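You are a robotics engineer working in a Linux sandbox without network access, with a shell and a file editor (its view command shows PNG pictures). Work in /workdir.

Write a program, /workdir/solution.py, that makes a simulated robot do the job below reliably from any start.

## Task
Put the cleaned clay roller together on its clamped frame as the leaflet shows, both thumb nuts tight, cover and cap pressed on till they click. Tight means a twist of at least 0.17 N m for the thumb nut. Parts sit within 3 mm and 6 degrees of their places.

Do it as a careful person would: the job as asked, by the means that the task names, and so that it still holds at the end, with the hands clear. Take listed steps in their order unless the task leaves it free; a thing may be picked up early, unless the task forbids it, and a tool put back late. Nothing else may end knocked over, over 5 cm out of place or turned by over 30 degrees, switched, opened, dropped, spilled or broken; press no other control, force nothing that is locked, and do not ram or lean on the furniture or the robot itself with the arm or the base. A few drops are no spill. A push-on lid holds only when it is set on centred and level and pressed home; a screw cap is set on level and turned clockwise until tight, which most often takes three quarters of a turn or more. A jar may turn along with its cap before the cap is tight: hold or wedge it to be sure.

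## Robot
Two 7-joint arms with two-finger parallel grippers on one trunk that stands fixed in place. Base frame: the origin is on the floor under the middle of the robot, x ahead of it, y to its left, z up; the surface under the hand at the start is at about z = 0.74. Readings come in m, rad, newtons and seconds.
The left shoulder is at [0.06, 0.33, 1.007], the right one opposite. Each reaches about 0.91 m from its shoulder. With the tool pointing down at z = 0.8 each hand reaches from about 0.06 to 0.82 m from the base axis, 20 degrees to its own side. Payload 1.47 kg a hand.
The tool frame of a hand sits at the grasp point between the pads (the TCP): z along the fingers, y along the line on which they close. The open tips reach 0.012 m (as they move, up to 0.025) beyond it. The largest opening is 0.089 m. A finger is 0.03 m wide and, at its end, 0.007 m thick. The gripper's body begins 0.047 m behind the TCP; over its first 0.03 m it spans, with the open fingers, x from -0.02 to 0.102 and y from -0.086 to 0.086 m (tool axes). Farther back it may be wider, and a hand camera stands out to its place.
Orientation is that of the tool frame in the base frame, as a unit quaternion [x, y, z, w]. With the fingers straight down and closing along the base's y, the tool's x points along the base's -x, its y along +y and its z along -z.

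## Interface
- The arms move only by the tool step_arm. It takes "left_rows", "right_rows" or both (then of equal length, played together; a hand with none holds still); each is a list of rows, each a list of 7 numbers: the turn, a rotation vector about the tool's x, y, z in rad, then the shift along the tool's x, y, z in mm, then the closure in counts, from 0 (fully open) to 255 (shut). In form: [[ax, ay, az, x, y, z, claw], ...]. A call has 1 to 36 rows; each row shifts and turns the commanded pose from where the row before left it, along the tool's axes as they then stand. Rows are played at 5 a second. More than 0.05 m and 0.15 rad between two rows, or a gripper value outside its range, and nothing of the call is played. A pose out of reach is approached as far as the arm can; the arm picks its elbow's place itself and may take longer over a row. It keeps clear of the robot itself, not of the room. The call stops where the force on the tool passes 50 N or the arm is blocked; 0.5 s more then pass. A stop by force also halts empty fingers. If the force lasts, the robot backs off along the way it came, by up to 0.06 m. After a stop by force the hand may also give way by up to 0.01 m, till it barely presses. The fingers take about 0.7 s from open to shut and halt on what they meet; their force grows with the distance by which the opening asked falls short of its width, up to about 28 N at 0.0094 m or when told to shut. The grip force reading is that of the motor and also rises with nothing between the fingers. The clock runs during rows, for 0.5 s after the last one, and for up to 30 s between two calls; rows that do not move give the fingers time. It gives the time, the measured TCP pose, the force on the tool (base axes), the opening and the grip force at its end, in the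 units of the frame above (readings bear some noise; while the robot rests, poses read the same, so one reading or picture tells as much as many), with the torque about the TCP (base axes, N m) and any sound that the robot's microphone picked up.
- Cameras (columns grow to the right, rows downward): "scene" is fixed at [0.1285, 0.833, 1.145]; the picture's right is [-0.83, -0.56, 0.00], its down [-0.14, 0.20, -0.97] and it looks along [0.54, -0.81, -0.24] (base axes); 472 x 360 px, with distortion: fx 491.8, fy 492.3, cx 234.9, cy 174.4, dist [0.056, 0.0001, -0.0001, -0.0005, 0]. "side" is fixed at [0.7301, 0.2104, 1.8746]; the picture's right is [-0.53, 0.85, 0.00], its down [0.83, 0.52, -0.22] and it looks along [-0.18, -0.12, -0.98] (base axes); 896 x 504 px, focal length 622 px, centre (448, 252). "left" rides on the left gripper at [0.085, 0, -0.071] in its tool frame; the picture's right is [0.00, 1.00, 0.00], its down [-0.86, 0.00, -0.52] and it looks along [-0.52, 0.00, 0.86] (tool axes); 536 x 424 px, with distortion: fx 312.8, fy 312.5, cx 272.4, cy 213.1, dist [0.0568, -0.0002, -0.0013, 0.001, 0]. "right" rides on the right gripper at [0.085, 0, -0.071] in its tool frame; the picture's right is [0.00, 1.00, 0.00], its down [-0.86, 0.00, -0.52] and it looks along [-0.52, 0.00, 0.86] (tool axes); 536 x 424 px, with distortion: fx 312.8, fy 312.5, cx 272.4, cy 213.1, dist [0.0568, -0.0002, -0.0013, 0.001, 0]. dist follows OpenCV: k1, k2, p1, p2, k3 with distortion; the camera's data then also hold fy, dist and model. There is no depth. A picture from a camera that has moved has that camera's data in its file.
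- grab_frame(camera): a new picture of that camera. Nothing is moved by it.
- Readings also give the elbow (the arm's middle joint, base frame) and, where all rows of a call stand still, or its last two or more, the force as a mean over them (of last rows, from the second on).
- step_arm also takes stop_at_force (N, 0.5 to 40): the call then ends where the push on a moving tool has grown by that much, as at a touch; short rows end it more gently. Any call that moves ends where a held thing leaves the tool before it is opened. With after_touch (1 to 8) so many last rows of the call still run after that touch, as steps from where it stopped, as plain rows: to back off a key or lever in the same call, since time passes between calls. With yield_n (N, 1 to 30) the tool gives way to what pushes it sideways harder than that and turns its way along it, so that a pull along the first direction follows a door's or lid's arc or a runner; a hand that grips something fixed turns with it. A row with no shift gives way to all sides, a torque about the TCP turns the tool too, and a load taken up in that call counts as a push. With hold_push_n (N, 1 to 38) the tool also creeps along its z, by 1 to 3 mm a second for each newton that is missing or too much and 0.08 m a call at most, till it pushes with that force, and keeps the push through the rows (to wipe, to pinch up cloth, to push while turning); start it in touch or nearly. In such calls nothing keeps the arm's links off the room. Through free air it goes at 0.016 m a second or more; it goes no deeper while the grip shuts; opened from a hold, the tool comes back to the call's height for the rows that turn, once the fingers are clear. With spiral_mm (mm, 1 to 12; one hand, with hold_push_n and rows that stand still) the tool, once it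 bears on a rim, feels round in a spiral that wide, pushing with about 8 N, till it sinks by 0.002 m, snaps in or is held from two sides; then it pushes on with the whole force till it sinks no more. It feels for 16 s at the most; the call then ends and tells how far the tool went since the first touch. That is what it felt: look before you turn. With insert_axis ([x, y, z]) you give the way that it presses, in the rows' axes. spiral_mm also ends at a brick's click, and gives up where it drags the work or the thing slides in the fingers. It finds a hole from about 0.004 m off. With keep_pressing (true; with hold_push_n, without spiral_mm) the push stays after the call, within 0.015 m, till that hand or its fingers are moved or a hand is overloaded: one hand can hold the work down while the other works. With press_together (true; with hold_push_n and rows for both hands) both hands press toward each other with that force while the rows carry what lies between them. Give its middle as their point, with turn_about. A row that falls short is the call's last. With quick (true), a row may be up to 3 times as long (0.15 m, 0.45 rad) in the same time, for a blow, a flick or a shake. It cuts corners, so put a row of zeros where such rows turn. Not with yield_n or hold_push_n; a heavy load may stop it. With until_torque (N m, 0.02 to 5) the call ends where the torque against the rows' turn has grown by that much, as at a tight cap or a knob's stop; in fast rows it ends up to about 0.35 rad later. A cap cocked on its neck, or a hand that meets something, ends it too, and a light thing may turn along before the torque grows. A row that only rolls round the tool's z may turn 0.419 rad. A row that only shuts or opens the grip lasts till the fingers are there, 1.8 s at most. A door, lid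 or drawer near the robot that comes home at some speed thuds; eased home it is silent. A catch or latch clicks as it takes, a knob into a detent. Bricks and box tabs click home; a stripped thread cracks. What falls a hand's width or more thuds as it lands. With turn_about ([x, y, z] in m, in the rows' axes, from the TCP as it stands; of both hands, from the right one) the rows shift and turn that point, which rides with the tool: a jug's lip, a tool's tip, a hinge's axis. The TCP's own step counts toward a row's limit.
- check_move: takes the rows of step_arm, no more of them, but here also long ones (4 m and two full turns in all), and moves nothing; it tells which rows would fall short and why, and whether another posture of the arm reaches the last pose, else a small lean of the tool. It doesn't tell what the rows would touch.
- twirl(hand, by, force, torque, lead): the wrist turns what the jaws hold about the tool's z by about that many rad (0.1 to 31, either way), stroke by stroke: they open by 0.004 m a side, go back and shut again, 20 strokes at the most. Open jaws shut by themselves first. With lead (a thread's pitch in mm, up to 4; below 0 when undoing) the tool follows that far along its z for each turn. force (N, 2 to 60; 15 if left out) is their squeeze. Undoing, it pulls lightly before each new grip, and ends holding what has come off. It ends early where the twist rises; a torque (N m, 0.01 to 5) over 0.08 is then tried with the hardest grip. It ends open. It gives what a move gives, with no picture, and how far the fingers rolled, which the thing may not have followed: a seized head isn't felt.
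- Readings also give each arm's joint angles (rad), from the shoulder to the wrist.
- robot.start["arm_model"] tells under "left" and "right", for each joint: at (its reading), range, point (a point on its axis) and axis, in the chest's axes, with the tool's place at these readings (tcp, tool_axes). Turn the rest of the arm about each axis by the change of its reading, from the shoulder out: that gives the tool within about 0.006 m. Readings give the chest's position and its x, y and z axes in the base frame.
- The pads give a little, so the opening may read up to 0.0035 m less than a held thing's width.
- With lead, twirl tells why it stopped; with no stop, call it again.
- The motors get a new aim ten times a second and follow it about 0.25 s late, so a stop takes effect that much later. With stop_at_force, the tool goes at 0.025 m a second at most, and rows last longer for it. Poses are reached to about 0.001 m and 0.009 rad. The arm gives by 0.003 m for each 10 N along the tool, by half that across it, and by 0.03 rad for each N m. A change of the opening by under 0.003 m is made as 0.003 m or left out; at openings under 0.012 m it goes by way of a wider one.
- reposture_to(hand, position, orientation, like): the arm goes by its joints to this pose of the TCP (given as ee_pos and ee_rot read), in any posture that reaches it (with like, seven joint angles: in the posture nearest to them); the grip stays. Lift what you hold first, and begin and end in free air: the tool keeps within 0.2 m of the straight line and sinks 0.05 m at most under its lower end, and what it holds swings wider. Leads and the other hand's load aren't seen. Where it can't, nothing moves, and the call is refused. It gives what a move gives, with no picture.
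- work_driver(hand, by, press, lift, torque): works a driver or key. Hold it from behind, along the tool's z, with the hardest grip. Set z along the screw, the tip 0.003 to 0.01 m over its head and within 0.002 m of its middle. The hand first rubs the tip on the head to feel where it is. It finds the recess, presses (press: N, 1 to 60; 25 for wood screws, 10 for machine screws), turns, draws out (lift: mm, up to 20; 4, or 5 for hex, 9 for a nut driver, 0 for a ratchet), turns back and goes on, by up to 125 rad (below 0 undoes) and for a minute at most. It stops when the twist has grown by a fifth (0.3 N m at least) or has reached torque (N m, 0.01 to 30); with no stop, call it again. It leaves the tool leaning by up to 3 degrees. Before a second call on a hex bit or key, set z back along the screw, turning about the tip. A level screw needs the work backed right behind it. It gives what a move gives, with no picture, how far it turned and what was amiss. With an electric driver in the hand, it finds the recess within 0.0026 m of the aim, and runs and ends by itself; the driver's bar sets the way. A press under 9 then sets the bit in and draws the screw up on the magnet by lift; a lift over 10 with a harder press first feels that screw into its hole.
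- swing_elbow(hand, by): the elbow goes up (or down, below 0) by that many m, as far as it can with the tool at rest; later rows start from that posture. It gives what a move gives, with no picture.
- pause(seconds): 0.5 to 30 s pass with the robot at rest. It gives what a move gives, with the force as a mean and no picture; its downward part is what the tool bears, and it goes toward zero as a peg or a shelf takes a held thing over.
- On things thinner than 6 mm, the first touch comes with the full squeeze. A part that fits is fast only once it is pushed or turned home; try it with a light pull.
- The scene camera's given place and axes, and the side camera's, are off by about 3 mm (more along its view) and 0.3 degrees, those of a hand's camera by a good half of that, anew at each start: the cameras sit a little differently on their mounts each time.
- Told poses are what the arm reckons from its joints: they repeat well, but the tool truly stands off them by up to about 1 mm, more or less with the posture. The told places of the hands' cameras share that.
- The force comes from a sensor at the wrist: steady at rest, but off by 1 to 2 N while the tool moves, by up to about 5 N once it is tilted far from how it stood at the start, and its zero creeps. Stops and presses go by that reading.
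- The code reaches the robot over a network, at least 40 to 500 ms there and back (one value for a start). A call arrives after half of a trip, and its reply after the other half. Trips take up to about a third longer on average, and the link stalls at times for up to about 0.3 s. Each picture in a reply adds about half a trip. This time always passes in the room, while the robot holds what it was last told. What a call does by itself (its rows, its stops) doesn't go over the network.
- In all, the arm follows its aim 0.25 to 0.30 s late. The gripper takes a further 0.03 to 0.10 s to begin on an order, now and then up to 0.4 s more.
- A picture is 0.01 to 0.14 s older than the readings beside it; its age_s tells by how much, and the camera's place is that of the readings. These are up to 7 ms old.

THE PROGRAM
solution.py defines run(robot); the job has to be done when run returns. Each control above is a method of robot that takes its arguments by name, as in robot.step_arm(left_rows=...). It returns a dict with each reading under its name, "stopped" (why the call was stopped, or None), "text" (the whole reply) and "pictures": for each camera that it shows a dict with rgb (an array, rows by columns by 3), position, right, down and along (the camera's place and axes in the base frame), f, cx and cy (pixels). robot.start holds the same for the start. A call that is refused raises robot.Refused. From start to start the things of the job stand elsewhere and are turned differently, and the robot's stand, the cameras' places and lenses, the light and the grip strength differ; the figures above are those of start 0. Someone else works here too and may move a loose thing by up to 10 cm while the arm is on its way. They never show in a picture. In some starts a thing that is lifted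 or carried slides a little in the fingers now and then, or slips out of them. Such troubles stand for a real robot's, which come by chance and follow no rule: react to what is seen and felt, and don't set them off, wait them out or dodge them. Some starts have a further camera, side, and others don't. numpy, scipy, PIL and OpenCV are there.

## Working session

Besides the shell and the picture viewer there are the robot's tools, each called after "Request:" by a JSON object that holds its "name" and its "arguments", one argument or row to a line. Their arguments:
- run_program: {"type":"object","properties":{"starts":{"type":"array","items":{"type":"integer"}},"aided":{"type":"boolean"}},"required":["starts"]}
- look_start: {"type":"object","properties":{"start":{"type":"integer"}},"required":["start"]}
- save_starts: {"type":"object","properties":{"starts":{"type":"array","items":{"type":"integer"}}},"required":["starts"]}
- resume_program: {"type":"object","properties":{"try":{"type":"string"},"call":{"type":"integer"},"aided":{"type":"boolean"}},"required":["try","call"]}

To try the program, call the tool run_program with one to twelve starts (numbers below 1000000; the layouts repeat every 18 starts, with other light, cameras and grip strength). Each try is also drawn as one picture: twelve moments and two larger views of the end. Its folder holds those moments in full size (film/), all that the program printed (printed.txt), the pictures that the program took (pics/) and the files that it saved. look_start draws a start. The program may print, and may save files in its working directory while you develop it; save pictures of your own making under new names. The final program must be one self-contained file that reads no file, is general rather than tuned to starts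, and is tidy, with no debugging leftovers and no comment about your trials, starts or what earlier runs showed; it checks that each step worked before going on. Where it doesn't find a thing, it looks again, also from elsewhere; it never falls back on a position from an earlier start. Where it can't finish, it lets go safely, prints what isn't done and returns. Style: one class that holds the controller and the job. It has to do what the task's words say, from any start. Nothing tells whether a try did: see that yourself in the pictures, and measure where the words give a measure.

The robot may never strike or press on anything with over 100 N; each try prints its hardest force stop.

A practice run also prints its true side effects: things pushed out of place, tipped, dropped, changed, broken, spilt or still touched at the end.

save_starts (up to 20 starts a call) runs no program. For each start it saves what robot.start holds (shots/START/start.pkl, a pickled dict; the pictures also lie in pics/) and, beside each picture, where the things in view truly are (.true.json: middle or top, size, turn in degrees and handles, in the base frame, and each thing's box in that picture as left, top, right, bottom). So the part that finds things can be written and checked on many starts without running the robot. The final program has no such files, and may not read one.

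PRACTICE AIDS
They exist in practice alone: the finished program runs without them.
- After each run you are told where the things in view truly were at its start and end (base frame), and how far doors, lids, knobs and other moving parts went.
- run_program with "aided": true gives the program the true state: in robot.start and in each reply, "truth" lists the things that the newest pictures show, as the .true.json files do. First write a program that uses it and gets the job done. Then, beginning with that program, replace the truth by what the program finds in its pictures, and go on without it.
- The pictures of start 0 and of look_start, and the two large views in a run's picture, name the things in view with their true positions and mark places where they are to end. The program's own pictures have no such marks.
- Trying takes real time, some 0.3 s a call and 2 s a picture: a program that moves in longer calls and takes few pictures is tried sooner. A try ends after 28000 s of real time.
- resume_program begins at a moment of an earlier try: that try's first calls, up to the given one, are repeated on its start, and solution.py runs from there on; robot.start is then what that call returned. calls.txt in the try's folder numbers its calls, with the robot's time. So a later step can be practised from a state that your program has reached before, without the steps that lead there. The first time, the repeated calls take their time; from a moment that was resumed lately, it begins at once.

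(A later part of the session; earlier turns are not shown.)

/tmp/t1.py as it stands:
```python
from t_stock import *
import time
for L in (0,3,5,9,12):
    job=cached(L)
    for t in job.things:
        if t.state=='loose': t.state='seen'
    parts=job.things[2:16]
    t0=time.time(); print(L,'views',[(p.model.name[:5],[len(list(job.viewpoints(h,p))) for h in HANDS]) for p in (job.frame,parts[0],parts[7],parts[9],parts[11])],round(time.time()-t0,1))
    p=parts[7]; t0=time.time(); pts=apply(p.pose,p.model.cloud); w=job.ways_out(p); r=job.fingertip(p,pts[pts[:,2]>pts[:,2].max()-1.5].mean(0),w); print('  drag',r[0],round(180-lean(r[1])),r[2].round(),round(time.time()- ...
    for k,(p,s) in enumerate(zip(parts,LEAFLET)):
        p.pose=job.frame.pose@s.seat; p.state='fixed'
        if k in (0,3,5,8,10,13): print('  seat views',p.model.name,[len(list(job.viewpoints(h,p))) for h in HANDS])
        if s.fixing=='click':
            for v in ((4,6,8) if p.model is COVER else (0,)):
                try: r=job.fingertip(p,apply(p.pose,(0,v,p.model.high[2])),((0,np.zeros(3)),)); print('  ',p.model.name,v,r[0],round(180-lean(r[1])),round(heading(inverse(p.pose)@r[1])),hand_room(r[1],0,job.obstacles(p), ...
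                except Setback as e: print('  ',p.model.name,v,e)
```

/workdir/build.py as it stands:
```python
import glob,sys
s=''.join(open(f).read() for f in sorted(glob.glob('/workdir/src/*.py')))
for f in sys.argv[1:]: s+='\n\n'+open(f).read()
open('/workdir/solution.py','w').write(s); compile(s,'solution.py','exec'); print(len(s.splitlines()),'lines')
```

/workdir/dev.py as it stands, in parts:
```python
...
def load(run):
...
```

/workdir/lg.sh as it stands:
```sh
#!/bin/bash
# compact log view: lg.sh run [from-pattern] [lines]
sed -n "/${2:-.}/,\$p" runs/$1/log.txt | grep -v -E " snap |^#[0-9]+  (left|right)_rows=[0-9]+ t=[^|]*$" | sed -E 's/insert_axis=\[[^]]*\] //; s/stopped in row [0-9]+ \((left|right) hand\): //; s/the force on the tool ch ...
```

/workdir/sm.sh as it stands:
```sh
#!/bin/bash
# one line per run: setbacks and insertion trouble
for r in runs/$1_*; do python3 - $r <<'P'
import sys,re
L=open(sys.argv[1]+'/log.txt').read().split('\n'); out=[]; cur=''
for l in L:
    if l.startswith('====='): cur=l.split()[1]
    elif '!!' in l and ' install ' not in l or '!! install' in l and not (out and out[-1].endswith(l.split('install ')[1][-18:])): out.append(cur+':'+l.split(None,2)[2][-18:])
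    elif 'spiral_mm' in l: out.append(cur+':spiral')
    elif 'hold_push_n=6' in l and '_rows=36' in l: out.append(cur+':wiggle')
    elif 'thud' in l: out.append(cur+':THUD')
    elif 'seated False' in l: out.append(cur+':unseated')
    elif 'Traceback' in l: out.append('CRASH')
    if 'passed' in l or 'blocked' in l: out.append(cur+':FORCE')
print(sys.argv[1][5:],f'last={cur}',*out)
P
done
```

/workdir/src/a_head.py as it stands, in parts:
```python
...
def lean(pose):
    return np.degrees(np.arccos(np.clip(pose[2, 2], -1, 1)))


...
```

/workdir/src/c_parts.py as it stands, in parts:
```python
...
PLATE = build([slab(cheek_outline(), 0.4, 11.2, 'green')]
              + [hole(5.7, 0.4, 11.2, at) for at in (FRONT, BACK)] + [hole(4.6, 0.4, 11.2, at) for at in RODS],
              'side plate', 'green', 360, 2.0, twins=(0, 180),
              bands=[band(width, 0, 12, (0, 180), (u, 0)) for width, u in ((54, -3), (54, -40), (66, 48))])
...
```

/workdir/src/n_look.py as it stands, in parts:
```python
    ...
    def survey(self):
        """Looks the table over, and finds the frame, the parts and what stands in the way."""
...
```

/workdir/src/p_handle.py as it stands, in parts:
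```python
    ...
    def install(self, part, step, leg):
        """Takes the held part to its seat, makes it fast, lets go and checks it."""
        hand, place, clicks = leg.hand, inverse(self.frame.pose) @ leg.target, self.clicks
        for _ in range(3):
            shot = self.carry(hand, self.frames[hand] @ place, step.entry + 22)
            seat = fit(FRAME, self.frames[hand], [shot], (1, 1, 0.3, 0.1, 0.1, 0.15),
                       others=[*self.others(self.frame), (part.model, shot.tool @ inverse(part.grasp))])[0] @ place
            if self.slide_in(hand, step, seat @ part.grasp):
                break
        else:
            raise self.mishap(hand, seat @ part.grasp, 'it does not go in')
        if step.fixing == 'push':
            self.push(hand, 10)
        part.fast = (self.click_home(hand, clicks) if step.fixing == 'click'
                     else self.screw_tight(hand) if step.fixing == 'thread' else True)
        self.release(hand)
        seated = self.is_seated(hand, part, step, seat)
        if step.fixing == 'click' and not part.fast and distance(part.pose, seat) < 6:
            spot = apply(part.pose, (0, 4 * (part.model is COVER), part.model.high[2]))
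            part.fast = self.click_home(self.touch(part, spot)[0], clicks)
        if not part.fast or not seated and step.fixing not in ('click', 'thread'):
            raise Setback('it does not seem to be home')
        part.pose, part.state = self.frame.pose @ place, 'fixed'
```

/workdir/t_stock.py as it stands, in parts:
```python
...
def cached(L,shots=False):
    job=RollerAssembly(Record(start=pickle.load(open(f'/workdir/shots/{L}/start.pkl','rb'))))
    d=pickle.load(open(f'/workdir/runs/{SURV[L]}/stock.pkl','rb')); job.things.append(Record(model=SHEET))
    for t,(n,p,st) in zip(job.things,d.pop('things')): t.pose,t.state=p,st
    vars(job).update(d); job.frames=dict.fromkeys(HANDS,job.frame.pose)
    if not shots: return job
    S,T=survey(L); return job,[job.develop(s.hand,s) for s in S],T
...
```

```bash
cd /workdir && (OMP_NUM_THREADS=1 python3 t_stock.py 0 1 2 3 & OMP_NUM_THREADS=1 python3 t_stock.py 5 8 11 14; wait)
```

```text
0 board64 bush63 bush61 long54 short46 tube69 tube61 plate59 nut63 nut55 gear40 gear37(a24) cover58 crank53 cap66 leaf [186.  39.] -95 323 37
5 board48 bush55 bush54 long47 short55 tube73 tube70 plate50(t8) nut68 nut57 gear46 gear46 cover60 crank53 cap76 leaf [196.  66.] -97 113 41
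1 board67 bush58 bush57 long59 short52 tube68 tube65 plate52(t14) nut63 nut63 gear49 gear48 cover62 crank58 cap76 leaf [192. -70.] -84 224 39
8 board56 bush56 bush44 long57 short49 tube64 tube59 plate49(t4) nut59 nut46 gear52 gear38(a31) cover60 crank47 cap61 leaf [193.  27.] -95 315 36
11 board68 bush54 bush54 long44 short41 tube70 tube68 plate64 nut64 nut57 gear54 gear37(a26) cover48 crank55 cap57 leaf [208.  50.] -95 44 37
2 board68 bush55 bush54 long48 short44 tube70 tube70 plate61 nut60 nut59 gear48 gear45 cover63 crank53 cap74 leaf [181. -87.] -79 298 39
14 board65 bush61 bush46 long55 short41 tube69 tube64 plate66 nut62 nut59 gear47 gear45 cover63 crank56 cap70 leaf [189.  27.] -87 306 42
3 board54 bush56 bush55 long53 short51 tube72 tube65 plate59 nut58 nut57 gear53 gear52 cover51 crank52 cap72 leaf [197. -54.] -82 280 45
```

```bash
cd /workdir && OMP_NUM_THREADS=1 PYTHONPATH=.:$PYTHONPATH python3 /tmp/t1.py; cat > /tmp/t2.py <<'EOF'
from t_stock import *
for L in range(18):
    import json
    T=json.load(open(glob.glob(f'/workdir/shots/{L}/pics/*side.true.json')[0])) if glob.glob(f'/workdir/shots/{L}/pics/*side.true.json') else None
    S,T=survey(L)
    print(L,[(t['tilt'],t['foot_top_z']) for t in T if t['name']=='roller side plate'],[round(lean(t.pose)) for t in cached(L).things if t.model is PLATE])
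EOF
OMP_NUM_THREADS=1 PYTHONPATH=.:$PYTHONPATH python3 /tmp/t2.py
```

```text
0 views [('frame', [39, 25]), ('bush', [34, 7]), ('thumb', [35, 4]), ('gear', [74, 74]), ('cover', [21, 82])] 0.5
  drag left 0 [30. 17.  0.] 1.4
  seat views bush [24, 32]
  seat views short roller [42, 44]
  seat views spacer tube [65, 36]
  seat views thumb nut [68, 36]
  seat views gear [51, 59]
   cover 4 left 20 90 [2.22868156 8.         8.        ]
   cover 6 left 0 0 [1.95091526 8.         8.        ]
   cover 8 left 0 0 [3.95090384 8.         8.        ]
  seat views cap [61, 62]
   cap 0 left 0 -60 [7.79462404 8.         8.        ]
3 views [('frame', [24, 24]), ('bush', [4, 11]), ('thumb', [6, 4]), ('gear', [52, 70]), ('cover', [15, 71])] 0.5
  drag left 20 [ 0. 35.  0.] 1.3
  seat views bush [14, 31]
  seat views short roller [26, 41]
  seat views spacer tube [55, 33]
  seat views thumb nut [59, 30]
  seat views gear [26, 47]
   cover 4 left 20 90 [2.28593113 8.         8.        ]
   cover 6 right 0 0 [1.9867675 8.        8.       ]
   cover 8 right 0 0 [3.98674692 8.         8.        ]
  seat views cap [31, 56]
   cap 0 right 0 0 [7.79763643 8.         8.        ]
5 views [('frame', [41, 41]), ('bush', [48, 17]), ('thumb', [58, 60]), ('gear', [36, 70]), ('cover', [29, 37])] 0.6
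  drag right 0 [ -0. -35.   0.] 1.1
  seat views bush [25, 36]
  seat views short roller [50, 63]
  seat views spacer tube [68, 56]
  seat views thumb nut [70, 62]
  seat views gear [56, 68]
   cover 4 left 20 90 [2.22657456 8.         8.        ]
   cover 6 left 0 0 [1.94689119 8.         8.        ]
   cover 8 left 0 0 [3.94687799 8.         8.        ]
  seat views cap [61, 69]
   cap 0 left 0 -75 [7.79451576 8.         8.        ]
9 views [('frame', [45, 43]), ('bush', [56, 19]), ('thumb', [49, 51]), ('gear', [66, 71]), ('cover', [42, 38])] 0.7
  drag left 0 [-17.  30.   0.] 1.1
  seat views bush [32, 37]
  seat views short roller [64, 65]
  seat views spacer tube [75, 63]
  seat views thumb nut [77, 65]
  seat views gear [66, 70]
   cover 4 left 20 90 [2.29490712 8.         8.        ]
   cover 6 left 0 0 [1.9983699 8.        8.       ]
   cover 8 left 0 0 [3.9983684 8.        8.       ]
  seat views cap [73, 75]
   cap 0 left 0 -75 [7.79392729 8.         8.        ]
12 views [('frame', [43, 46]), ('bush', [40, 2]), ('thumb', [31, 66]), ('gear', [61, 65]), ('cover', [58, 72])] 0.6
  drag right 0 [ 30. -18.   0.] 1.1
  seat views bush [23, 36]
  seat views short roller [57, 67]
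  seat views spacer tube [69, 66]
  seat views thumb nut [75, 71]
  seat views gear [61, 77]
   cover 4 left 20 90 [2.33084126 8.         8.        ]
   cover 6 left 0 0 [2.02553792 8.         8.        ]
   cover 8 left 0 0 [4.02553243 8.         8.        ]
  seat views cap [66, 80]
   cap 0 left 0 -75 [7.79317395 8.         8.        ]
0 [(0, [0.74, 0.752])] [0]
1 [(12, [0.739, 0.766])] [14]
2 [(0, [0.74, 0.752])] [0]
3 [(0, [0.74, 0.752])] [0]
4 [(0, [0.752, 0.764])] [0]
5 [(8, [0.741, 0.774])] [8]
6 [(0, [0.74, 0.752])] [0]
7 [(0, [0.74, 0.752])] [0]
8 [(5, [0.74, 0.764])] [4]
9 [(0, [0.74, 0.752])] [0]
10 [(6, [0.74, 0.769])] [7]
11 [(0, [0.752, 0.764])] [1]
12 [(0, [0.74, 0.752])] [0]
13 [(0, [0.752, 0.764])] [1]
14 [(0, [0.74, 0.752])] [0]
15 [(0, [0.74, 0.752])] [0]
16 [(6, [0.74, 0.769])] [0]
17 [(0, [0.74, 0.752])] [0]
```

```bash
cd /workdir && sed -i 's/(0, 4 \* (part.model is COVER)/(0, 7 * (part.model is COVER)/' src/p_handle.py && echo "DROPS=0.55" > dev_cfg.py && python3 build.py dev_base.py dev_cfg.py dev_log.py && python3 -m pyflakes solution.py 2>/dev/null | head
```

```text
1930 lines
```

Request:
{"name": "run_program", "arguments": {
  "starts": [1,3,5],
  "aided": true
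}}

```text
start 1: the program ran to its end; ended at 1953 s after 864 calls; force stops 0; side effects: none; picture: runs/017_start1/film.png
truly, at the start (base frame, m): roller bush middle [0.558, 0.189, 0.76], turned 47.0 degrees; long roller middle [0.51, 0.315, 0.83], turned -98.0 degrees; roller gear middle [0.664, -0.295, 0.748], turned -167.0 degrees; roller bush middle [0.711, 0.252, 0.748], turned 175.0 degrees; short roller middle [0.519, 0.382, 0.818], turned -98.0 degrees; roller gear middle [0.475, -0.036, 0.748], turned -142.0 degrees; spacer tube middle [0.527, 0.448, 0.815], turned -98.0 degrees; spacer tube middle [0.428, 0.461, 0.815], turned -98.0 degrees; roller side plate middle [0.632, -0.108, 0.753], turned 6.0 degrees; roller hand crank middle [0.452, 0.067, 0.761], turned 175.0 degrees; thumb nut middle [0.407, 0.186, 0.748], turned -160.0 degrees; thumb nut middle [0.492, -0.286, 0.748], turned -178.0 degrees; gear cover middle [0.696, 0.058, 0.75], turned -70.0 degrees; shaft cap middle [0.395, -0.168, 0.748], turned -136.0 degrees; roller parts board middle [0.469, 0.386, 0.76], turned -98.0 degrees; cheek rest middle [0.66, -0.185, 0.746], turned -90.0 degrees
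truly, at the end (base frame, m): roller bush middle [0.608, 0.043, 0.769], turned 139.0 degrees; long roller middle [0.582, 0.043, 0.847], turned 92.0 degrees; roller gear middle [0.645, -0.167, 0.751], turned 169.0 degrees; roller bush middle [0.582, 0.043, 0.769], turned -120.0 degrees; short roller middle [0.607, 0.044, 0.835], turned 17.0 degrees; roller gear middle [0.581, 0.043, 0.899], turned 90.0 degrees; spacer tube middle [0.608, 0.098, 0.824], turned 60.0 degrees; spacer tube middle [0.582, 0.152, 0.824], turned 147.0 degrees; roller side plate middle [0.595, 0.094, 0.885], turned -90.0 degrees; roller hand crank middle [0.452, 0.067, 0.761], turned 175.0 degrees; thumb nut middle [0.608, 0.098, 0.899], turned 9.0 degrees; thumb nut middle [0.582, 0.152, 0.899], turned -145.0 degrees; gear cover middle [0.696, 0.058, 0.75], turned -70.0 degrees; shaft cap middle [0.395, -0.168, 0.748], turned -136.0 degrees; wrapped clay bar middle [0.485, -0.61, 0.749], turned -82.0 degrees; pink mailer left inner wall middle [0.5, -0.722, 0.741], turned to 0.0 degrees (shut 90.0, open 0.0)
truly, parts that move: pink mailer left inner wall turns from 90 (shut) to 0 (open) degrees: 0 at the start, 0 to 0 on the way, 0 at the end; pink mailer left lid wing turns from 90 (shut) to 0 (open) degrees: 0 at the start, 0 to 0 on the way, 0 at the end; pink mailer tuck flap turns from 90 (shut) to 0 (open) degrees: -0 at the start, -0 to -0 on the way, -0 at the end; pink mailer lid turns from 90 (shut) to 0 (open) degrees: -0 at the start, -0 to -0 on the way, -0 at the end; pink mailer left front ear turns from 90 (shut) to 0 (open) degrees: -0 at the start, -0 to -0 on the way, -0 at the end
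The gear needs another try: it has slipped out.
The gear needs another try: it has slipped out.
The gear needs another try: it is out of reach.
The gear needs another try: it is out of reach.
The gear needs another try: it is out of reach.
The gear needs another try: it is out of reach.
The gear needs another try: it is out of reach.
The gear needs another try: it is out of reach.
The gear needs another try: it is out of reach.
The gear needs another try: it is out of reach.
The gear needs another try: it is out of reach.
The gear needs another try: it is out of reach.
The gear needs another try: it is out of reach.
The gear needs another try: it is out of reach.
The gear needs another try: a closer look does not show it.
The gear needs another try: a closer look does not show it.
Stopped: the gear could not be fitted. Not fitted: gear, cover, crank, cap

start 3: the program ran to its end; ended at 2224 s after 779 calls; force stops 0; side effects: none; picture: runs/017_start3/film.png
truly, at the start (base frame, m): roller bush middle [0.762, -0.043, 0.748], turned 133.0 degrees; long roller middle [0.632, 0.233, 0.83], turned -60.0 degrees; roller gear middle [0.543, -0.133, 0.748], turned 90.0 degrees; roller bush middle [0.496, -0.042, 0.748], turned -179.0 degrees; short roller middle [0.599, 0.291, 0.818], turned -60.0 degrees; roller gear middle [0.718, -0.177, 0.748], turned 148.0 degrees; spacer tube middle [0.565, 0.349, 0.815], turned -60.0 degrees; spacer tube middle [0.479, 0.3, 0.815], turned -60.0 degrees; roller side plate middle [0.524, -0.364, 0.746], turned 23.0 degrees; roller hand crank middle [0.457, -0.257, 0.761], turned -165.0 degrees; thumb nut middle [0.764, 0.022, 0.748], turned 130.0 degrees; thumb nut middle [0.518, -0.206, 0.748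], turned 89.0 degrees; gear cover middle [0.604, -0.264, 0.75], turned -101.0 degrees; shaft cap middle [0.518, 0.045, 0.748], turned -79.0 degrees; roller parts board middle [0.556, 0.264, 0.76], turned -60.0 degrees
truly, at the end (base frame, m): roller bush middle [0.658, -0.057, 0.769], turned 60.0 degrees; long roller middle [0.633, -0.057, 0.847], turned 93.0 degrees; roller gear middle [0.633, -0.057, 0.899], turned -178.0 degrees; roller bush middle [0.633, -0.057, 0.77], turned 60.0 degrees; short roller middle [0.658, -0.057, 0.835], turned -167.0 degrees; roller gear middle [0.658, -0.057, 0.899], turned -76.0 degrees; spacer tube middle [0.632, 0.052, 0.824], turned 60.0 degrees; spacer tube middle [0.658, -0.002, 0.824], turned 121.0 degrees; roller side plate middle [0.645, -0.006, 0.885], turned -90.0 degrees; roller hand crank middle [0.633, -0.083, 0.933], turned -89.0 degrees; thumb nut middle [0.658, -0.002, 0.899], turned -68.0 degrees; thumb nut middle [0.632, 0.052, 0.899], turned -87.0 degrees; gear cover middle [0.645, -0.057, 0.901], turned -90.0 degrees; shaft cap middle [0.633, -0.057, 0.93], turned -168.0 degrees; wrapped clay bar middle [0.535, -0.71, 0.749], turned -82.0 degrees; candle packet middle [0.645, -0.71, 0.749], turned -100.0 degrees
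The bush needs another try: it has slipped out.
The short roller needs another try: it does not go in.
The short roller needs another try: it does not seem to be home.
The thumb nut needs another try: it has slipped out.
The thumb nut needs another try: it lies otherwise than planned.
The gear needs another try: it is not where it was seen.
The gear needs another try: it has slipped out.
The clay roller is put together.

start 5: the program ran to its end; ended at 1289 s after 492 calls; force stops 0; side effects: mill nut on the floor; picture: runs/017_start5/film.png
truly, at the start (base frame, m): roller bush middle [0.662, 0.094, 0.748], turned -39.0 degrees; long roller middle [0.497, 0.2, 0.83], turned -96.0 degrees; roller gear middle [0.349, -0.318, 0.748], turned -117.0 degrees; roller bush middle [0.404, -0.048, 0.748], turned 64.0 degrees; short roller middle [0.504, 0.266, 0.818], turned -96.0 degrees; roller gear middle [0.367, -0.174, 0.748], turned -140.0 degrees; spacer tube middle [0.512, 0.333, 0.815], turned -96.0 degrees; spacer tube middle [0.412, 0.344, 0.815], turned -96.0 degrees; roller side plate middle [0.612, -0.251, 0.757], turned 40.0 degrees; roller hand crank middle [0.421, -0.315, 0.761], turned -94.0 degrees; thumb nut middle [0.375, -0.105, 0.748], turned 94.0 degrees; thumb nut middle [0.395, 0.12, 0.748], turned 164.0 degrees; gear cover middle [0.636, -0.045, 0.75], turned 18.0 degrees; shaft cap middle [0.664, -0.11, 0.748], turned 150.0 degrees; roller parts board middle [0.454, 0.269, 0.76], turned -96.0 degrees
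truly, at the end (base frame, m): roller bush middle [0.533, -0.057, 0.77], turned 82.0 degrees; long roller middle [0.162, -0.016, 0.057], turned -178.0 degrees; roller gear middle [0.349, -0.318, 0.748], turned -117.0 degrees; roller bush middle [0.558, -0.057, 0.77], turned 153.0 degrees; short roller middle [0.504, 0.266, 0.818], turned -96.0 degrees; roller gear middle [0.367, -0.174, 0.748], turned -140.0 degrees; spacer tube middle [0.512, 0.333, 0.815], turned -96.0 degrees; spacer tube middle [0.412, 0.344, 0.815], turned -96.0 degrees; roller side plate middle [0.612, -0.251, 0.757], turned 40.0 degrees; roller hand crank middle [0.421, -0.315, 0.761], turned -94.0 degrees; thumb nut middle [0.975, -0.138, 0.013], turned -86.0 degrees; thumb nut middle [0.395, 0.12, 0.748], turned 164.0 degrees; gear cover middle [0.636, -0.045, 0.75], turned 18.0 degrees; shaft cap middle [0.664, -0.11, 0.748], turned 150.0 degrees; wrapped clay bar middle [0.435, -0.71, 0.749], turned -82.0 degrees; candle packet middle [0.545, -0.71, 0.749], turned -100.0 degrees
truly, parts that move: pink mailer left lid wing turns from 90 (shut) to 0 (open) degrees: 0 at the start, 0 to 0 on the way, 0 at the end; pink mailer left inner wall turns from 90 (shut) to 0 (open) degrees: 0 at the start, 0 to 0 on the way, 0 at the end
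The long roller needs another try: it has slipped out.
The long roller needs another try: a closer look does not show it.
The long roller needs another try: a closer look does not show it.
The long roller needs another try: a closer look does not show it.
The long roller needs another try: a closer look does not show it.
The long roller needs another try: a closer look does not show it.
The long roller needs another try: a closer look does not show it.
Stopped: the long roller could not be fitted. Not fitted: long roller, short roller, spacer tube, spacer tube, side plate, thumb nut, thumb nut, gear, gear, cover, crank, cap
```

```bash
cd /workdir; ./sm.sh 017; for r in 1 3 5; do echo "--- $r"; grep -E "=====|INJECT|found|scrutiny|!!|touch " runs/017_start$r/log.txt | grep -v -E "===== .* seen" | cut -c1-200 | head -48; done
```

```text
017_start1 last=10 0:spiral 1:spiral 9:THUD 9:it has slipped out 9:it has slipped out 10:THUD 10:it has slipped out 10:it has slipped out 10:none 10:it is out of reach 10:it is out of reach 10:none 10:it is out of reach 10:it is out of reach 10:none 10:it is out of reach 10:it is out of reach 10:none 10:it is out of reach 10:it is out of reach 10:none 10:it is out of reach 10:it is out of reach 10:none 10:it is out of reach 10:it is out of reach 10:none 10:it is out of reach 10:it is out of reach 10:none 10:it is out of reach 10:it is out of reach 10:none 10:it is out of reach 10:it is out of reach 10:none 10:it is out of reach 10:it is out of reach 10:none 10:it is out of reach 10:it is out of reach 10:none 10:it is out of reach 10:it is out of reach 10:k does not show it 10:k does not show it
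017_start3 last=13 0:it has slipped out 0:it has slipped out 0:spiral 3:it does not go in 3:unseated 3:ot seem to be home 7:THUD 7:it has slipped out 7:it has slipped out 7:rwise than planned 7:rwise than planned 9:spiral 10: where it was seen 10: where it was seen 10:THUD 10:it has slipped out 10:it has slipped out
017_start5 last=2 0:spiral 1:spiral 2:it has slipped out 2:it has slipped out 2:k does not show it 2:k does not show it 2:k does not show it 2:none 2:k does not show it 2:k does not show it 2:k does not show it
--- 1
===== 8 thumb nut doubtful t 710.1 adv 9 00:16
  scrutiny thumb nut certain [ 470.62 -133.69  748.01] ERR [0.62 0.31 0.01] yaw 0.0 lean 0.1 true tilt 0 foot 0 21s
===== 8 thumb nut certain t 727.6 adv 10 00:16
  INJECT drop at [ 579.62   40.06 1017.47]
  !! inspect_load it has slipped out
  !! carry it has slipped out
  !! install it has slipped out
===== 9 gear lost t 968.5 adv 12 00:21
  found gear [477.36  13.15 740.  ] ERR [-1.61 -0.84 -0.1 ] yaw 0.6 lean 0.2 true tilt 0 foot 0 5s
  scrutiny gear certain [478.49  13.85 747.94] ERR [-0.51 -0.15 -0.06] yaw -0.1 lean 0.1 true tilt 0 foot 0 29s
===== 9 gear certain t 1001.6 adv 13 00:21
  INJECT drop at [ 647.41 -162.96  885.67]
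  !! inspect_load it has slipped out
  !! carry it has slipped out
  !! install it has slipped out
===== 10 gear lost t 1081.2 adv 15 00:22
  found gear [ 642.79 -168.    740.  ] ERR [-2.21 -1.01 -3.1 ] yaw 15.3 lean 0.1 true tilt 16 foot -1 5s
  scrutiny gear doubtful [ 856.46 -725.27  751.67] ERR [ 211.46 -558.27    0.67] yaw 41.3 lean 121.0 true tilt 16 foot -1 28s
===== 10 gear doubtful t 1111.9 adv 16 00:23
  scrutiny gear certain [ 833.33 -770.3   751.93] ERR [ 188.33 -603.3     0.93] yaw -23.9 lean 117.5 true tilt 16 foot -1 33s
===== 10 gear certain t 1137.8 adv 17 00:24
  !! plan none
  !! touch it is out of reach
  !! drag_out it is out of reach
===== 10 gear doubtful t 1137.8 adv 18 00:24
  scrutiny gear certain [ 833.46 -771.91  751.7 ] ERR [ 188.46 -604.91    0.7 ] yaw -12.5 lean 119.3 true tilt 16 foot -1 27s
===== 10 gear certain t 1160.1 adv 19 00:24
  !! plan none
  !! touch it is out of reach
  !! drag_out it is out of reach
===== 10 gear doubtful t 1160.1 adv 20 00:24
  scrutiny gear certain [ 833.14 -772.16  751.68] ERR [ 188.14 -605.16    0.68] yaw -23.9 lean 119.5 true tilt 16 foot -1 27s
===== 10 gear certain t 1181.9 adv 21 00:25
  !! plan none
  !! touch it is out of reach
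  !! drag_out it is out of reach
===== 10 gear doubtful t 1181.9 adv 22 00:25
  scrutiny gear certain [ 832.98 -772.2   751.69] ERR [ 187.98 -605.2     0.69] yaw -8.9 lean 119.3 true tilt 16 foot -1 28s
===== 10 gear certain t 1203.7 adv 23 00:25
  !! plan none
  !! touch it is out of reach
  !! drag_out it is out of reach
===== 10 gear doubtful t 1203.7 adv 24 00:25
  scrutiny gear certain [ 834.37 -769.13  751.68] ERR [ 189.37 -602.13    0.68] yaw 38.0 lean 119.5 true tilt 16 foot -1 25s
===== 10 gear certain t 1225.3 adv 25 00:25
  !! plan none
  !! touch it is out of reach
  !! drag_out it is out of reach
--- 3
  INJECT drop at [658.82 -52.9  864.  ]
  !! inspect_load it has slipped out
  !! carry it has slipped out
  !! install it has slipped out
===== 0 bush lost t 157.2 adv 1 00:06
  found bush [ 684.16 -215.99  740.  ] ERR [-1.81  4.    0.5 ] yaw 0.0 lean 0.2 true tilt 180 foot 0 5s
  scrutiny bush certain [ 685.9  -219.8   748.53] ERR [-0.1   0.2   0.53] yaw 0.0 lean 179.6 true tilt 180 foot 0 27s
===== 0 bush certain t 189.9 adv 2 00:06
===== 0 bush doubtful t 253.0 adv 3 00:08
  scrutiny bush certain [452.    20.66 749.19] ERR [-1.    0.66 -0.81] yaw 0.0 lean 73.0 true tilt 74 foot -4 30s
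===== 0 bush certain t 276.0 adv 4 00:08
  !! install it does not go in
===== 3 short roller doubtful t 633.5 adv 8 00:14
  scrutiny short roller certain [598.18 290.53 818.  ] ERR [ 0.18 -0.47 -0.  ] yaw -4.5 lean 0.1 true tilt 0 foot 6 29s
===== 3 short roller certain t 668.8 adv 9 00:14
  !! install it does not seem to be home
===== 3 short roller doubtful t 736.8 adv 10 00:15
  scrutiny short roller certain [656.3  -55.48 834.9 ] ERR [-0.7   0.52 -0.1 ] yaw 3.6 lean 0.3 true tilt 0 foot 23 35s
===== 3 short roller certain t 780.6 adv 11 00:16
  INJECT drop at [762.4   27.9  953.49]
  !! inspect_load it has slipped out
  !! carry it has slipped out
===== 7 thumb nut lost t 1059.9 adv 16 00:20
  found thumb nut [788.61  40.97 740.  ] ERR [ 3.59 -2.05 -5.  ] yaw 0.0 lean 0.2 true tilt 90 foot -4 13s
  scrutiny thumb nut certain [785.12  41.82 752.12] ERR [ 0.12 -1.18 -0.88] yaw 0.0 lean 88.0 true tilt 90 foot -4 36s
===== 7 thumb nut certain t 1109.9 adv 17 00:21
  !! recheck it lies otherwise than planned
  !! pick it lies otherwise than planned
===== 7 thumb nut doubtful t 1237.7 adv 20 00:23
  scrutiny thumb nut certain [456.25  15.68 747.9 ] ERR [-0.75 -0.32 -0.1 ] yaw 0.0 lean 0.2 true tilt 0 foot 0 46s
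===== 7 thumb nut certain t 1279.1 adv 21 00:24
  !! recheck it is not where it was seen
  !! pick it is not where it was seen
===== 10 gear doubtful t 1793.5 adv 25 00:34
  scrutiny gear certain [ 717.83 -175.87  747.88] ERR [-0.17  1.13 -0.12] yaw 0.3 lean 0.4 true tilt 0 foot 0 29s
===== 10 gear certain t 1820.1 adv 26 00:34
  INJECT drop at [679.1  -93.13 952.29]
  !! inspect_load it has slipped out
  !! carry it has slipped out
  !! install it has slipped out
===== 10 gear lost t 1870.2 adv 27 00:35
  found gear [ 675.04 -113.04  751.5 ] ERR [-0.97  0.98 -0.6 ] yaw 0.1 lean 0.2 true tilt 0 foot 12 6s
  scrutiny gear certain [ 675.64 -113.35  759.43] ERR [-0.36  0.65 -0.57] yaw 1.1 lean 0.1 true tilt 0 foot 12 33s
===== 10 gear certain t 1907.0 adv 28 00:35
===== 10 gear doubtful t 1964.6 adv 29 00:36
  scrutiny gear certain [456.58  11.96 747.9 ] ERR [-0.42 -1.04 -0.1 ] yaw -0.2 lean 0.2 true tilt 0 foot 0 35s
===== 10 gear certain t 2000.4 adv 30 00:37
--- 5
  INJECT drop at [471.12  32.7  920.37]
  !! inspect_load it has slipped out
  !! carry it has slipped out
  !! install it has slipped out
===== 2 long roller lost t 266.8 adv 3 00:08
  found long roller [ 724.04 -151.93  749.75] ERR [570.95 -52.94 695.15] yaw -8.1 lean 88.4 true tilt 90 foot -699 39s
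  scrutiny long roller doubtful [ 857.06 -487.29  755.83] ERR [ 695.06 -471.29  698.83] yaw 5.7 lean 99.4 true tilt 90 foot -699 45s
===== 2 long roller doubtful t 345.2 adv 4 00:09
  scrutiny long roller doubtful [ 880.05 -795.85  757.7 ] ERR [ 718.05 -779.85  700.7 ] yaw -20.1 lean 84.3 true tilt 90 foot -699 37s
===== 2 long roller doubtful t 383.3 adv 5 00:10
  !! scrutinise a closer look does not show it
===== 2 long roller lost t 408.4 adv 6 00:10
  found long roller [1001.02  426.5   762.65] ERR [771.07 394.88 696.28] yaw 33.6 lean 96.4 true tilt 90 foot -699 62s
  !! scrutinise a closer look does not show it
===== 2 long roller lost t 505.2 adv 7 00:12
  found long roller [314.38 513.65 748.67] ERR [148.87 446.39 696.96] yaw -4.7 lean 86.4 true tilt 90 foot -699 154s
  scrutiny long roller doubtful [530.29 -59.96 846.56] ERR [368.29 -43.96 789.56] yaw 7.9 lean 0.2 true tilt 90 foot -699 28s
===== 2 long roller doubtful t 691.6 adv 8 00:15
  !! scrutinise a closer look does not show it
===== 2 long roller lost t 718.5 adv 9 00:15
  found long roller [ 724.65 -154.95  750.87] ERR [575.8 -56.6 698. ] yaw -11.2 lean 87.2 true tilt 90 foot -699 9s
  scrutiny long roller certain [733.71 -64.96 751.94] ERR [571.71 -48.96 694.94] yaw -10.5 lean 92.0 true tilt 90 foot -699 27s
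===== 2 long roller certain t 756.1 adv 10 00:16
  !! plan none
  touch ('right', array([-30.31, -17.5 ,   0.  ])) tilt 40.06950850018791
===== 2 long roller doubtful t 791.1 adv 11 00:17
  scrutiny long roller doubtful [562.09 170.11 753.35] ERR [400.09 186.11 696.35] yaw -4.1 lean 88.0 true tilt 90 foot -699 25s
===== 2 long roller doubtful t 812.6 adv 12 00:17
  !! scrutinise a closer look does not show it
===== 2 long roller lost t 857.8 adv 13 00:18
  found long roller [ 723.43 -153.51  760.03] ERR [585.49 -57.83 696.43] yaw -18.4 lean 94.5 true tilt 90 foot -699 189s
  scrutiny long roller doubtful [1080.01  421.9   755.36] ERR [918.01 437.9  698.36] yaw -30.6 lean 98.9 true tilt 90 foot -699 36s
===== 2 long roller doubtful t 1061.3 adv 14 00:21
  !! scrutinise a closer look does not show it
===== 2 long roller lost t 1079.3 adv 15 00:22
  found long roller [371.87 167.47 760.6 ] ERR [291.91 171.48 713.48] yaw -9.3 lean 83.2 true tilt 90 foot -699 189s
  !! scrutinise a closer look does not show it
```

View /workdir/runs/017_start1/film.png

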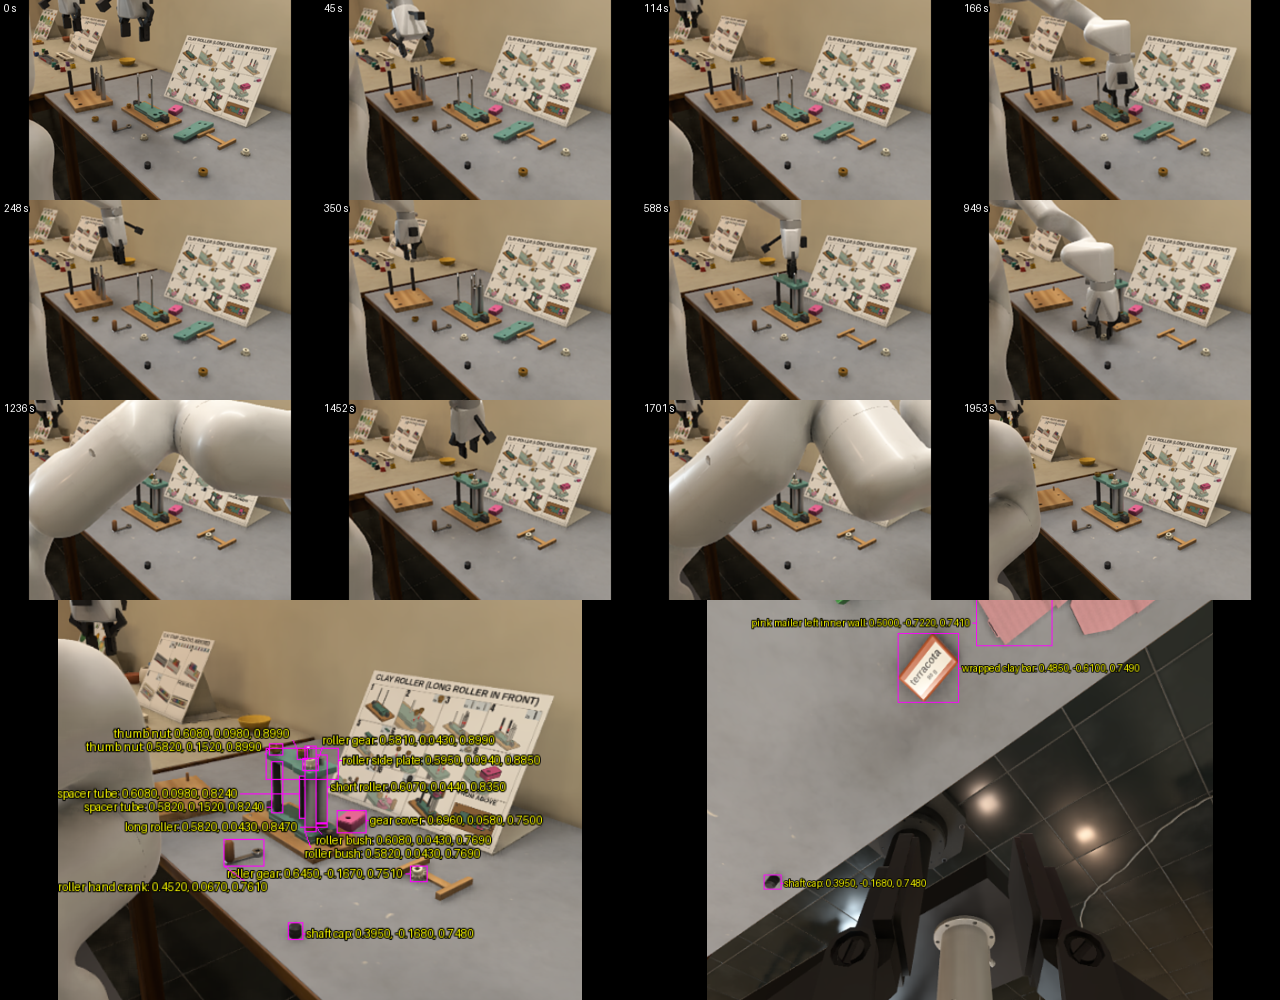

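```bash
cd /workdir && ./lg.sh 017_start3 "===== 3 short roller seen" 75
```

```text
===== 3 short roller seen t 497.9 adv 7 00:12
 plan left 5.2 final w 22 tilt [45, 45] yaw [105, 0] 4s
 examine 0.26 [599.88 292.47 818.19] yaw -61 lean 0
 examine 0.25 [600.2 292.11 818.19] yaw -60 lean 0
 examine 0.31 [486.58 344.86 771.11] yaw -57 lean 81
 examine 0.25 [419.62 410.22 754.57] yaw -3 lean 95
 examine 0.13 [620.28 283.88 752.66] yaw -163 lean 92
 examine 0.05 [600.55 352.32 759.34] yaw 50 lean 82
 recheck ERR [1.2 1.11 0.19] yaw -0.4 lean 0.1 true tilt 0 foot 6
#197 r9 saf=7 t=520.5 [604.6 277.1 891. ] F [0.5, -0.2, 0.3] w 31.9
 examine 0.53 [598.35 290.25 818.18] yaw -59 lean 0
 examine 0.58 [598.26 290.24 818.17] yaw -60 lean 0
 recheck ERR [-0.74 -0.76 0.17] yaw 0.0 lean 0.3 true tilt 0 foot 6
#203 r10 saf=7.0 t=531.3 [601.7 275.5 866.4] F [0.4, 0.3, 0.2] w 31.9
 lower left -0.4
 fit short roller 0.66 d[ 0.27 -0.03 -0.01] w[ 0.07 0.17 -0.36]
 inhand ERR [ 0.26 -0.78 -0.03] yaw -0.5 lean 0.3 true tilt 0 foot 6
 fit short roller 0.56 d[-0.09 -0. -0.53] w[-0. 0.22 0.13]
 fit short roller 0.78 d[-0.63 -0.01 0.71] w[-0.04 0.5 0.19]
 inhand ERR [-0.65 -0.72 -7.29] yaw 0.4 lean 0.3 true tilt 0 foot 209
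 fit frame 0.71 d[-0.57 1.05 0.03] w[0.01 0. 0.02]
#216 r36 saf=7.0 t=563.3 [641.1 -57.5 930.2] F [0.7, 0.0, -2.7] w 21.6
#217 r21 saf=7.0 t=568.5 [641.4 -58.1 883.6] F [0.3, 0.4, 1.7] w 21.6
 lower left 1.4
 fit short roller 0.77 d[-0.01 -0. -0.31] w[-0.05 0.43 0.01]
 fit short roller 0.76 d[-0.1 0. -0.32] w[-0.04 -0.9 0.02]
 inhand ERR [-0.1 -0.81 -7.17] yaw 0.8 lean 0.5 true tilt 1 foot 215
 fit frame 0.73 d[-0.4 0.92 0.02] w[0.01 0.01 0.01]
#224 r36 saf=7.0 t=586.5 [641.9 -57.7 931. ] F [0.5, -0.1, -2.6] w 21.6
#225 r21 saf=7.0 t=591.7 [641.6 -58. 883.6] F [0.7, 0.2, -1.1] w 21.6
 lower left 1.1
 fit short roller 0.76 d[-0.04 -0. -0.17] w[-0.03 0.03 -0.09]
 fit short roller 0.76 d[-0.56 -0. 0.4 ] w[-0.04 0.53 -0.08]
 inhand ERR [-1.09 -0.51 -6.97] yaw 0.2 lean 0.1 true tilt 0 foot 216
 fit frame 0.72 d[-0.6 0.93 0.02] w[0. 0.01 0. ]
#231 r36 saf=7.0 t=608.0 [641. -57.1 930.8] F [0.2, 0.0, -2.7] w 21.6
#232 r21 saf=7.0 t=613.2 [641.9 -57.2 883.6] F [0.0, -0.1, -0.5] w 21.6
 lower left 0.9
 !! install it does not go in
 fit short roller 0.78 d[-0.08 -0.02 -0.13] w[-0.01 0.17 -0.02]
 fit short roller 0.73 d[-0.09 -0.02 -0.39] w[ 0.07 -0.9 -0.21]
 inhand ERR [-0.63 -0.91 -8.07] yaw 1.1 lean 0.5 true tilt 1 foot 57
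#238 r11 saf=4 t=629.3 [601.9 275.8 870.9] F [0.5, 0.1, -2.6] w 21.6
 lower left -0.2
===== 3 short roller doubtful t 633.5 adv 8 00:14
 weigh 0.59 [598.18 290.53 818. ] yaw -69 lean 0
 weigh 0.58 [598.17 290.55 818.33] yaw -72 lean 0
 weigh 0.41 [ 864.5 -195.43 754.55] yaw -169 lean 87
 weigh 0.41 [ 862.69 -196.97 757.25] yaw -169 lean 85
 weigh 0.36 [596.54 44.19 763.33] yaw -1 lean 91
 weigh 0.35 [596.52 48.46 764.73] yaw -3 lean 85
 weigh 0.27 [122.74 307.65 755.84] yaw 120 lean 85
 weigh 0.29 [116.86 302.64 756.44] yaw 114 lean 82
 scrutiny short roller certain [598.18 290.53 818. ] ERR [ 0.18 -0.47 -0. ] yaw -4.5 lean 0.1 true tilt 0 foot 6 29s
===== 3 short roller certain t 668.8 adv 9 00:14
 plan left 5.3 final w 22 tilt [45, 45] yaw [-84, 180] 4s
 weigh 0.61 [597.77 290.37 817.93] yaw -68 lean 0
 recheck ERR [-0.23 -0.63 -0.07] yaw -4.5 lean 0.1 true tilt 0 foot 6
#259 r10 saf=7 t=687.3 [599.6 272.8 887. ] F [0.2, 0.2, 0.5] w 31.9
 weigh 0.52 [597.95 290.54 817.9 ] yaw -68 lean 0
 recheck ERR [-0.05 -0.46 -0.1 ] yaw -4.5 lean 0.1 true tilt 0 foot 6
#265 r10 saf=7.0 t=698.2 [600.4 272.3 861.8] F [-0.2, 0.3, 0.7] w 31.9
 lower left 0.0
 fit short roller 0.62 d[ 0.06 -0.06 0.02] w[-0.12 0.15 0.09]
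 inhand ERR [-0.58 0.05 -0.03] yaw -4.3 lean 0.2 true tilt 0 foot 6
 fit short roller 0.70 d[-0.02 -0.03 0.24] w[0.01 0.74 0.1 ]
 fit short roller 0.51 d[-0.04 0.01 1.05] w[-0. 0.79 0.3 ]
 inhand ERR [-0.29 -0.53 -0.33] yaw -4.6 lean 0.7 true tilt 0 foot 209
 fit frame 0.00 d[0. 0. 0.] w[0. 0. 0.]
#277 r36 saf=7.0 t=728.5 [638.8 -57.8 918.7] F [0.1, 0.2, -2.6] w 22.0
#278 r21 saf=7.0 t=732.6 [638.7 -57.5 878.9] F [0.7, -0.4, -1.5] w 22.0 | TOUCH
 lower left 8.3
 fit short roller 0.30 d[0.13 0.39 0.49] w[-0.54 0.1 0.21]
 fit short roller 0.17 d[-0.25 -0.16 -0.3 ] w[-0.27 -0.27 -0.06]
 fit short roller 0.23 d[-0.12 -0.06 0.01] w[-0.2 -0.04 0. ]
```

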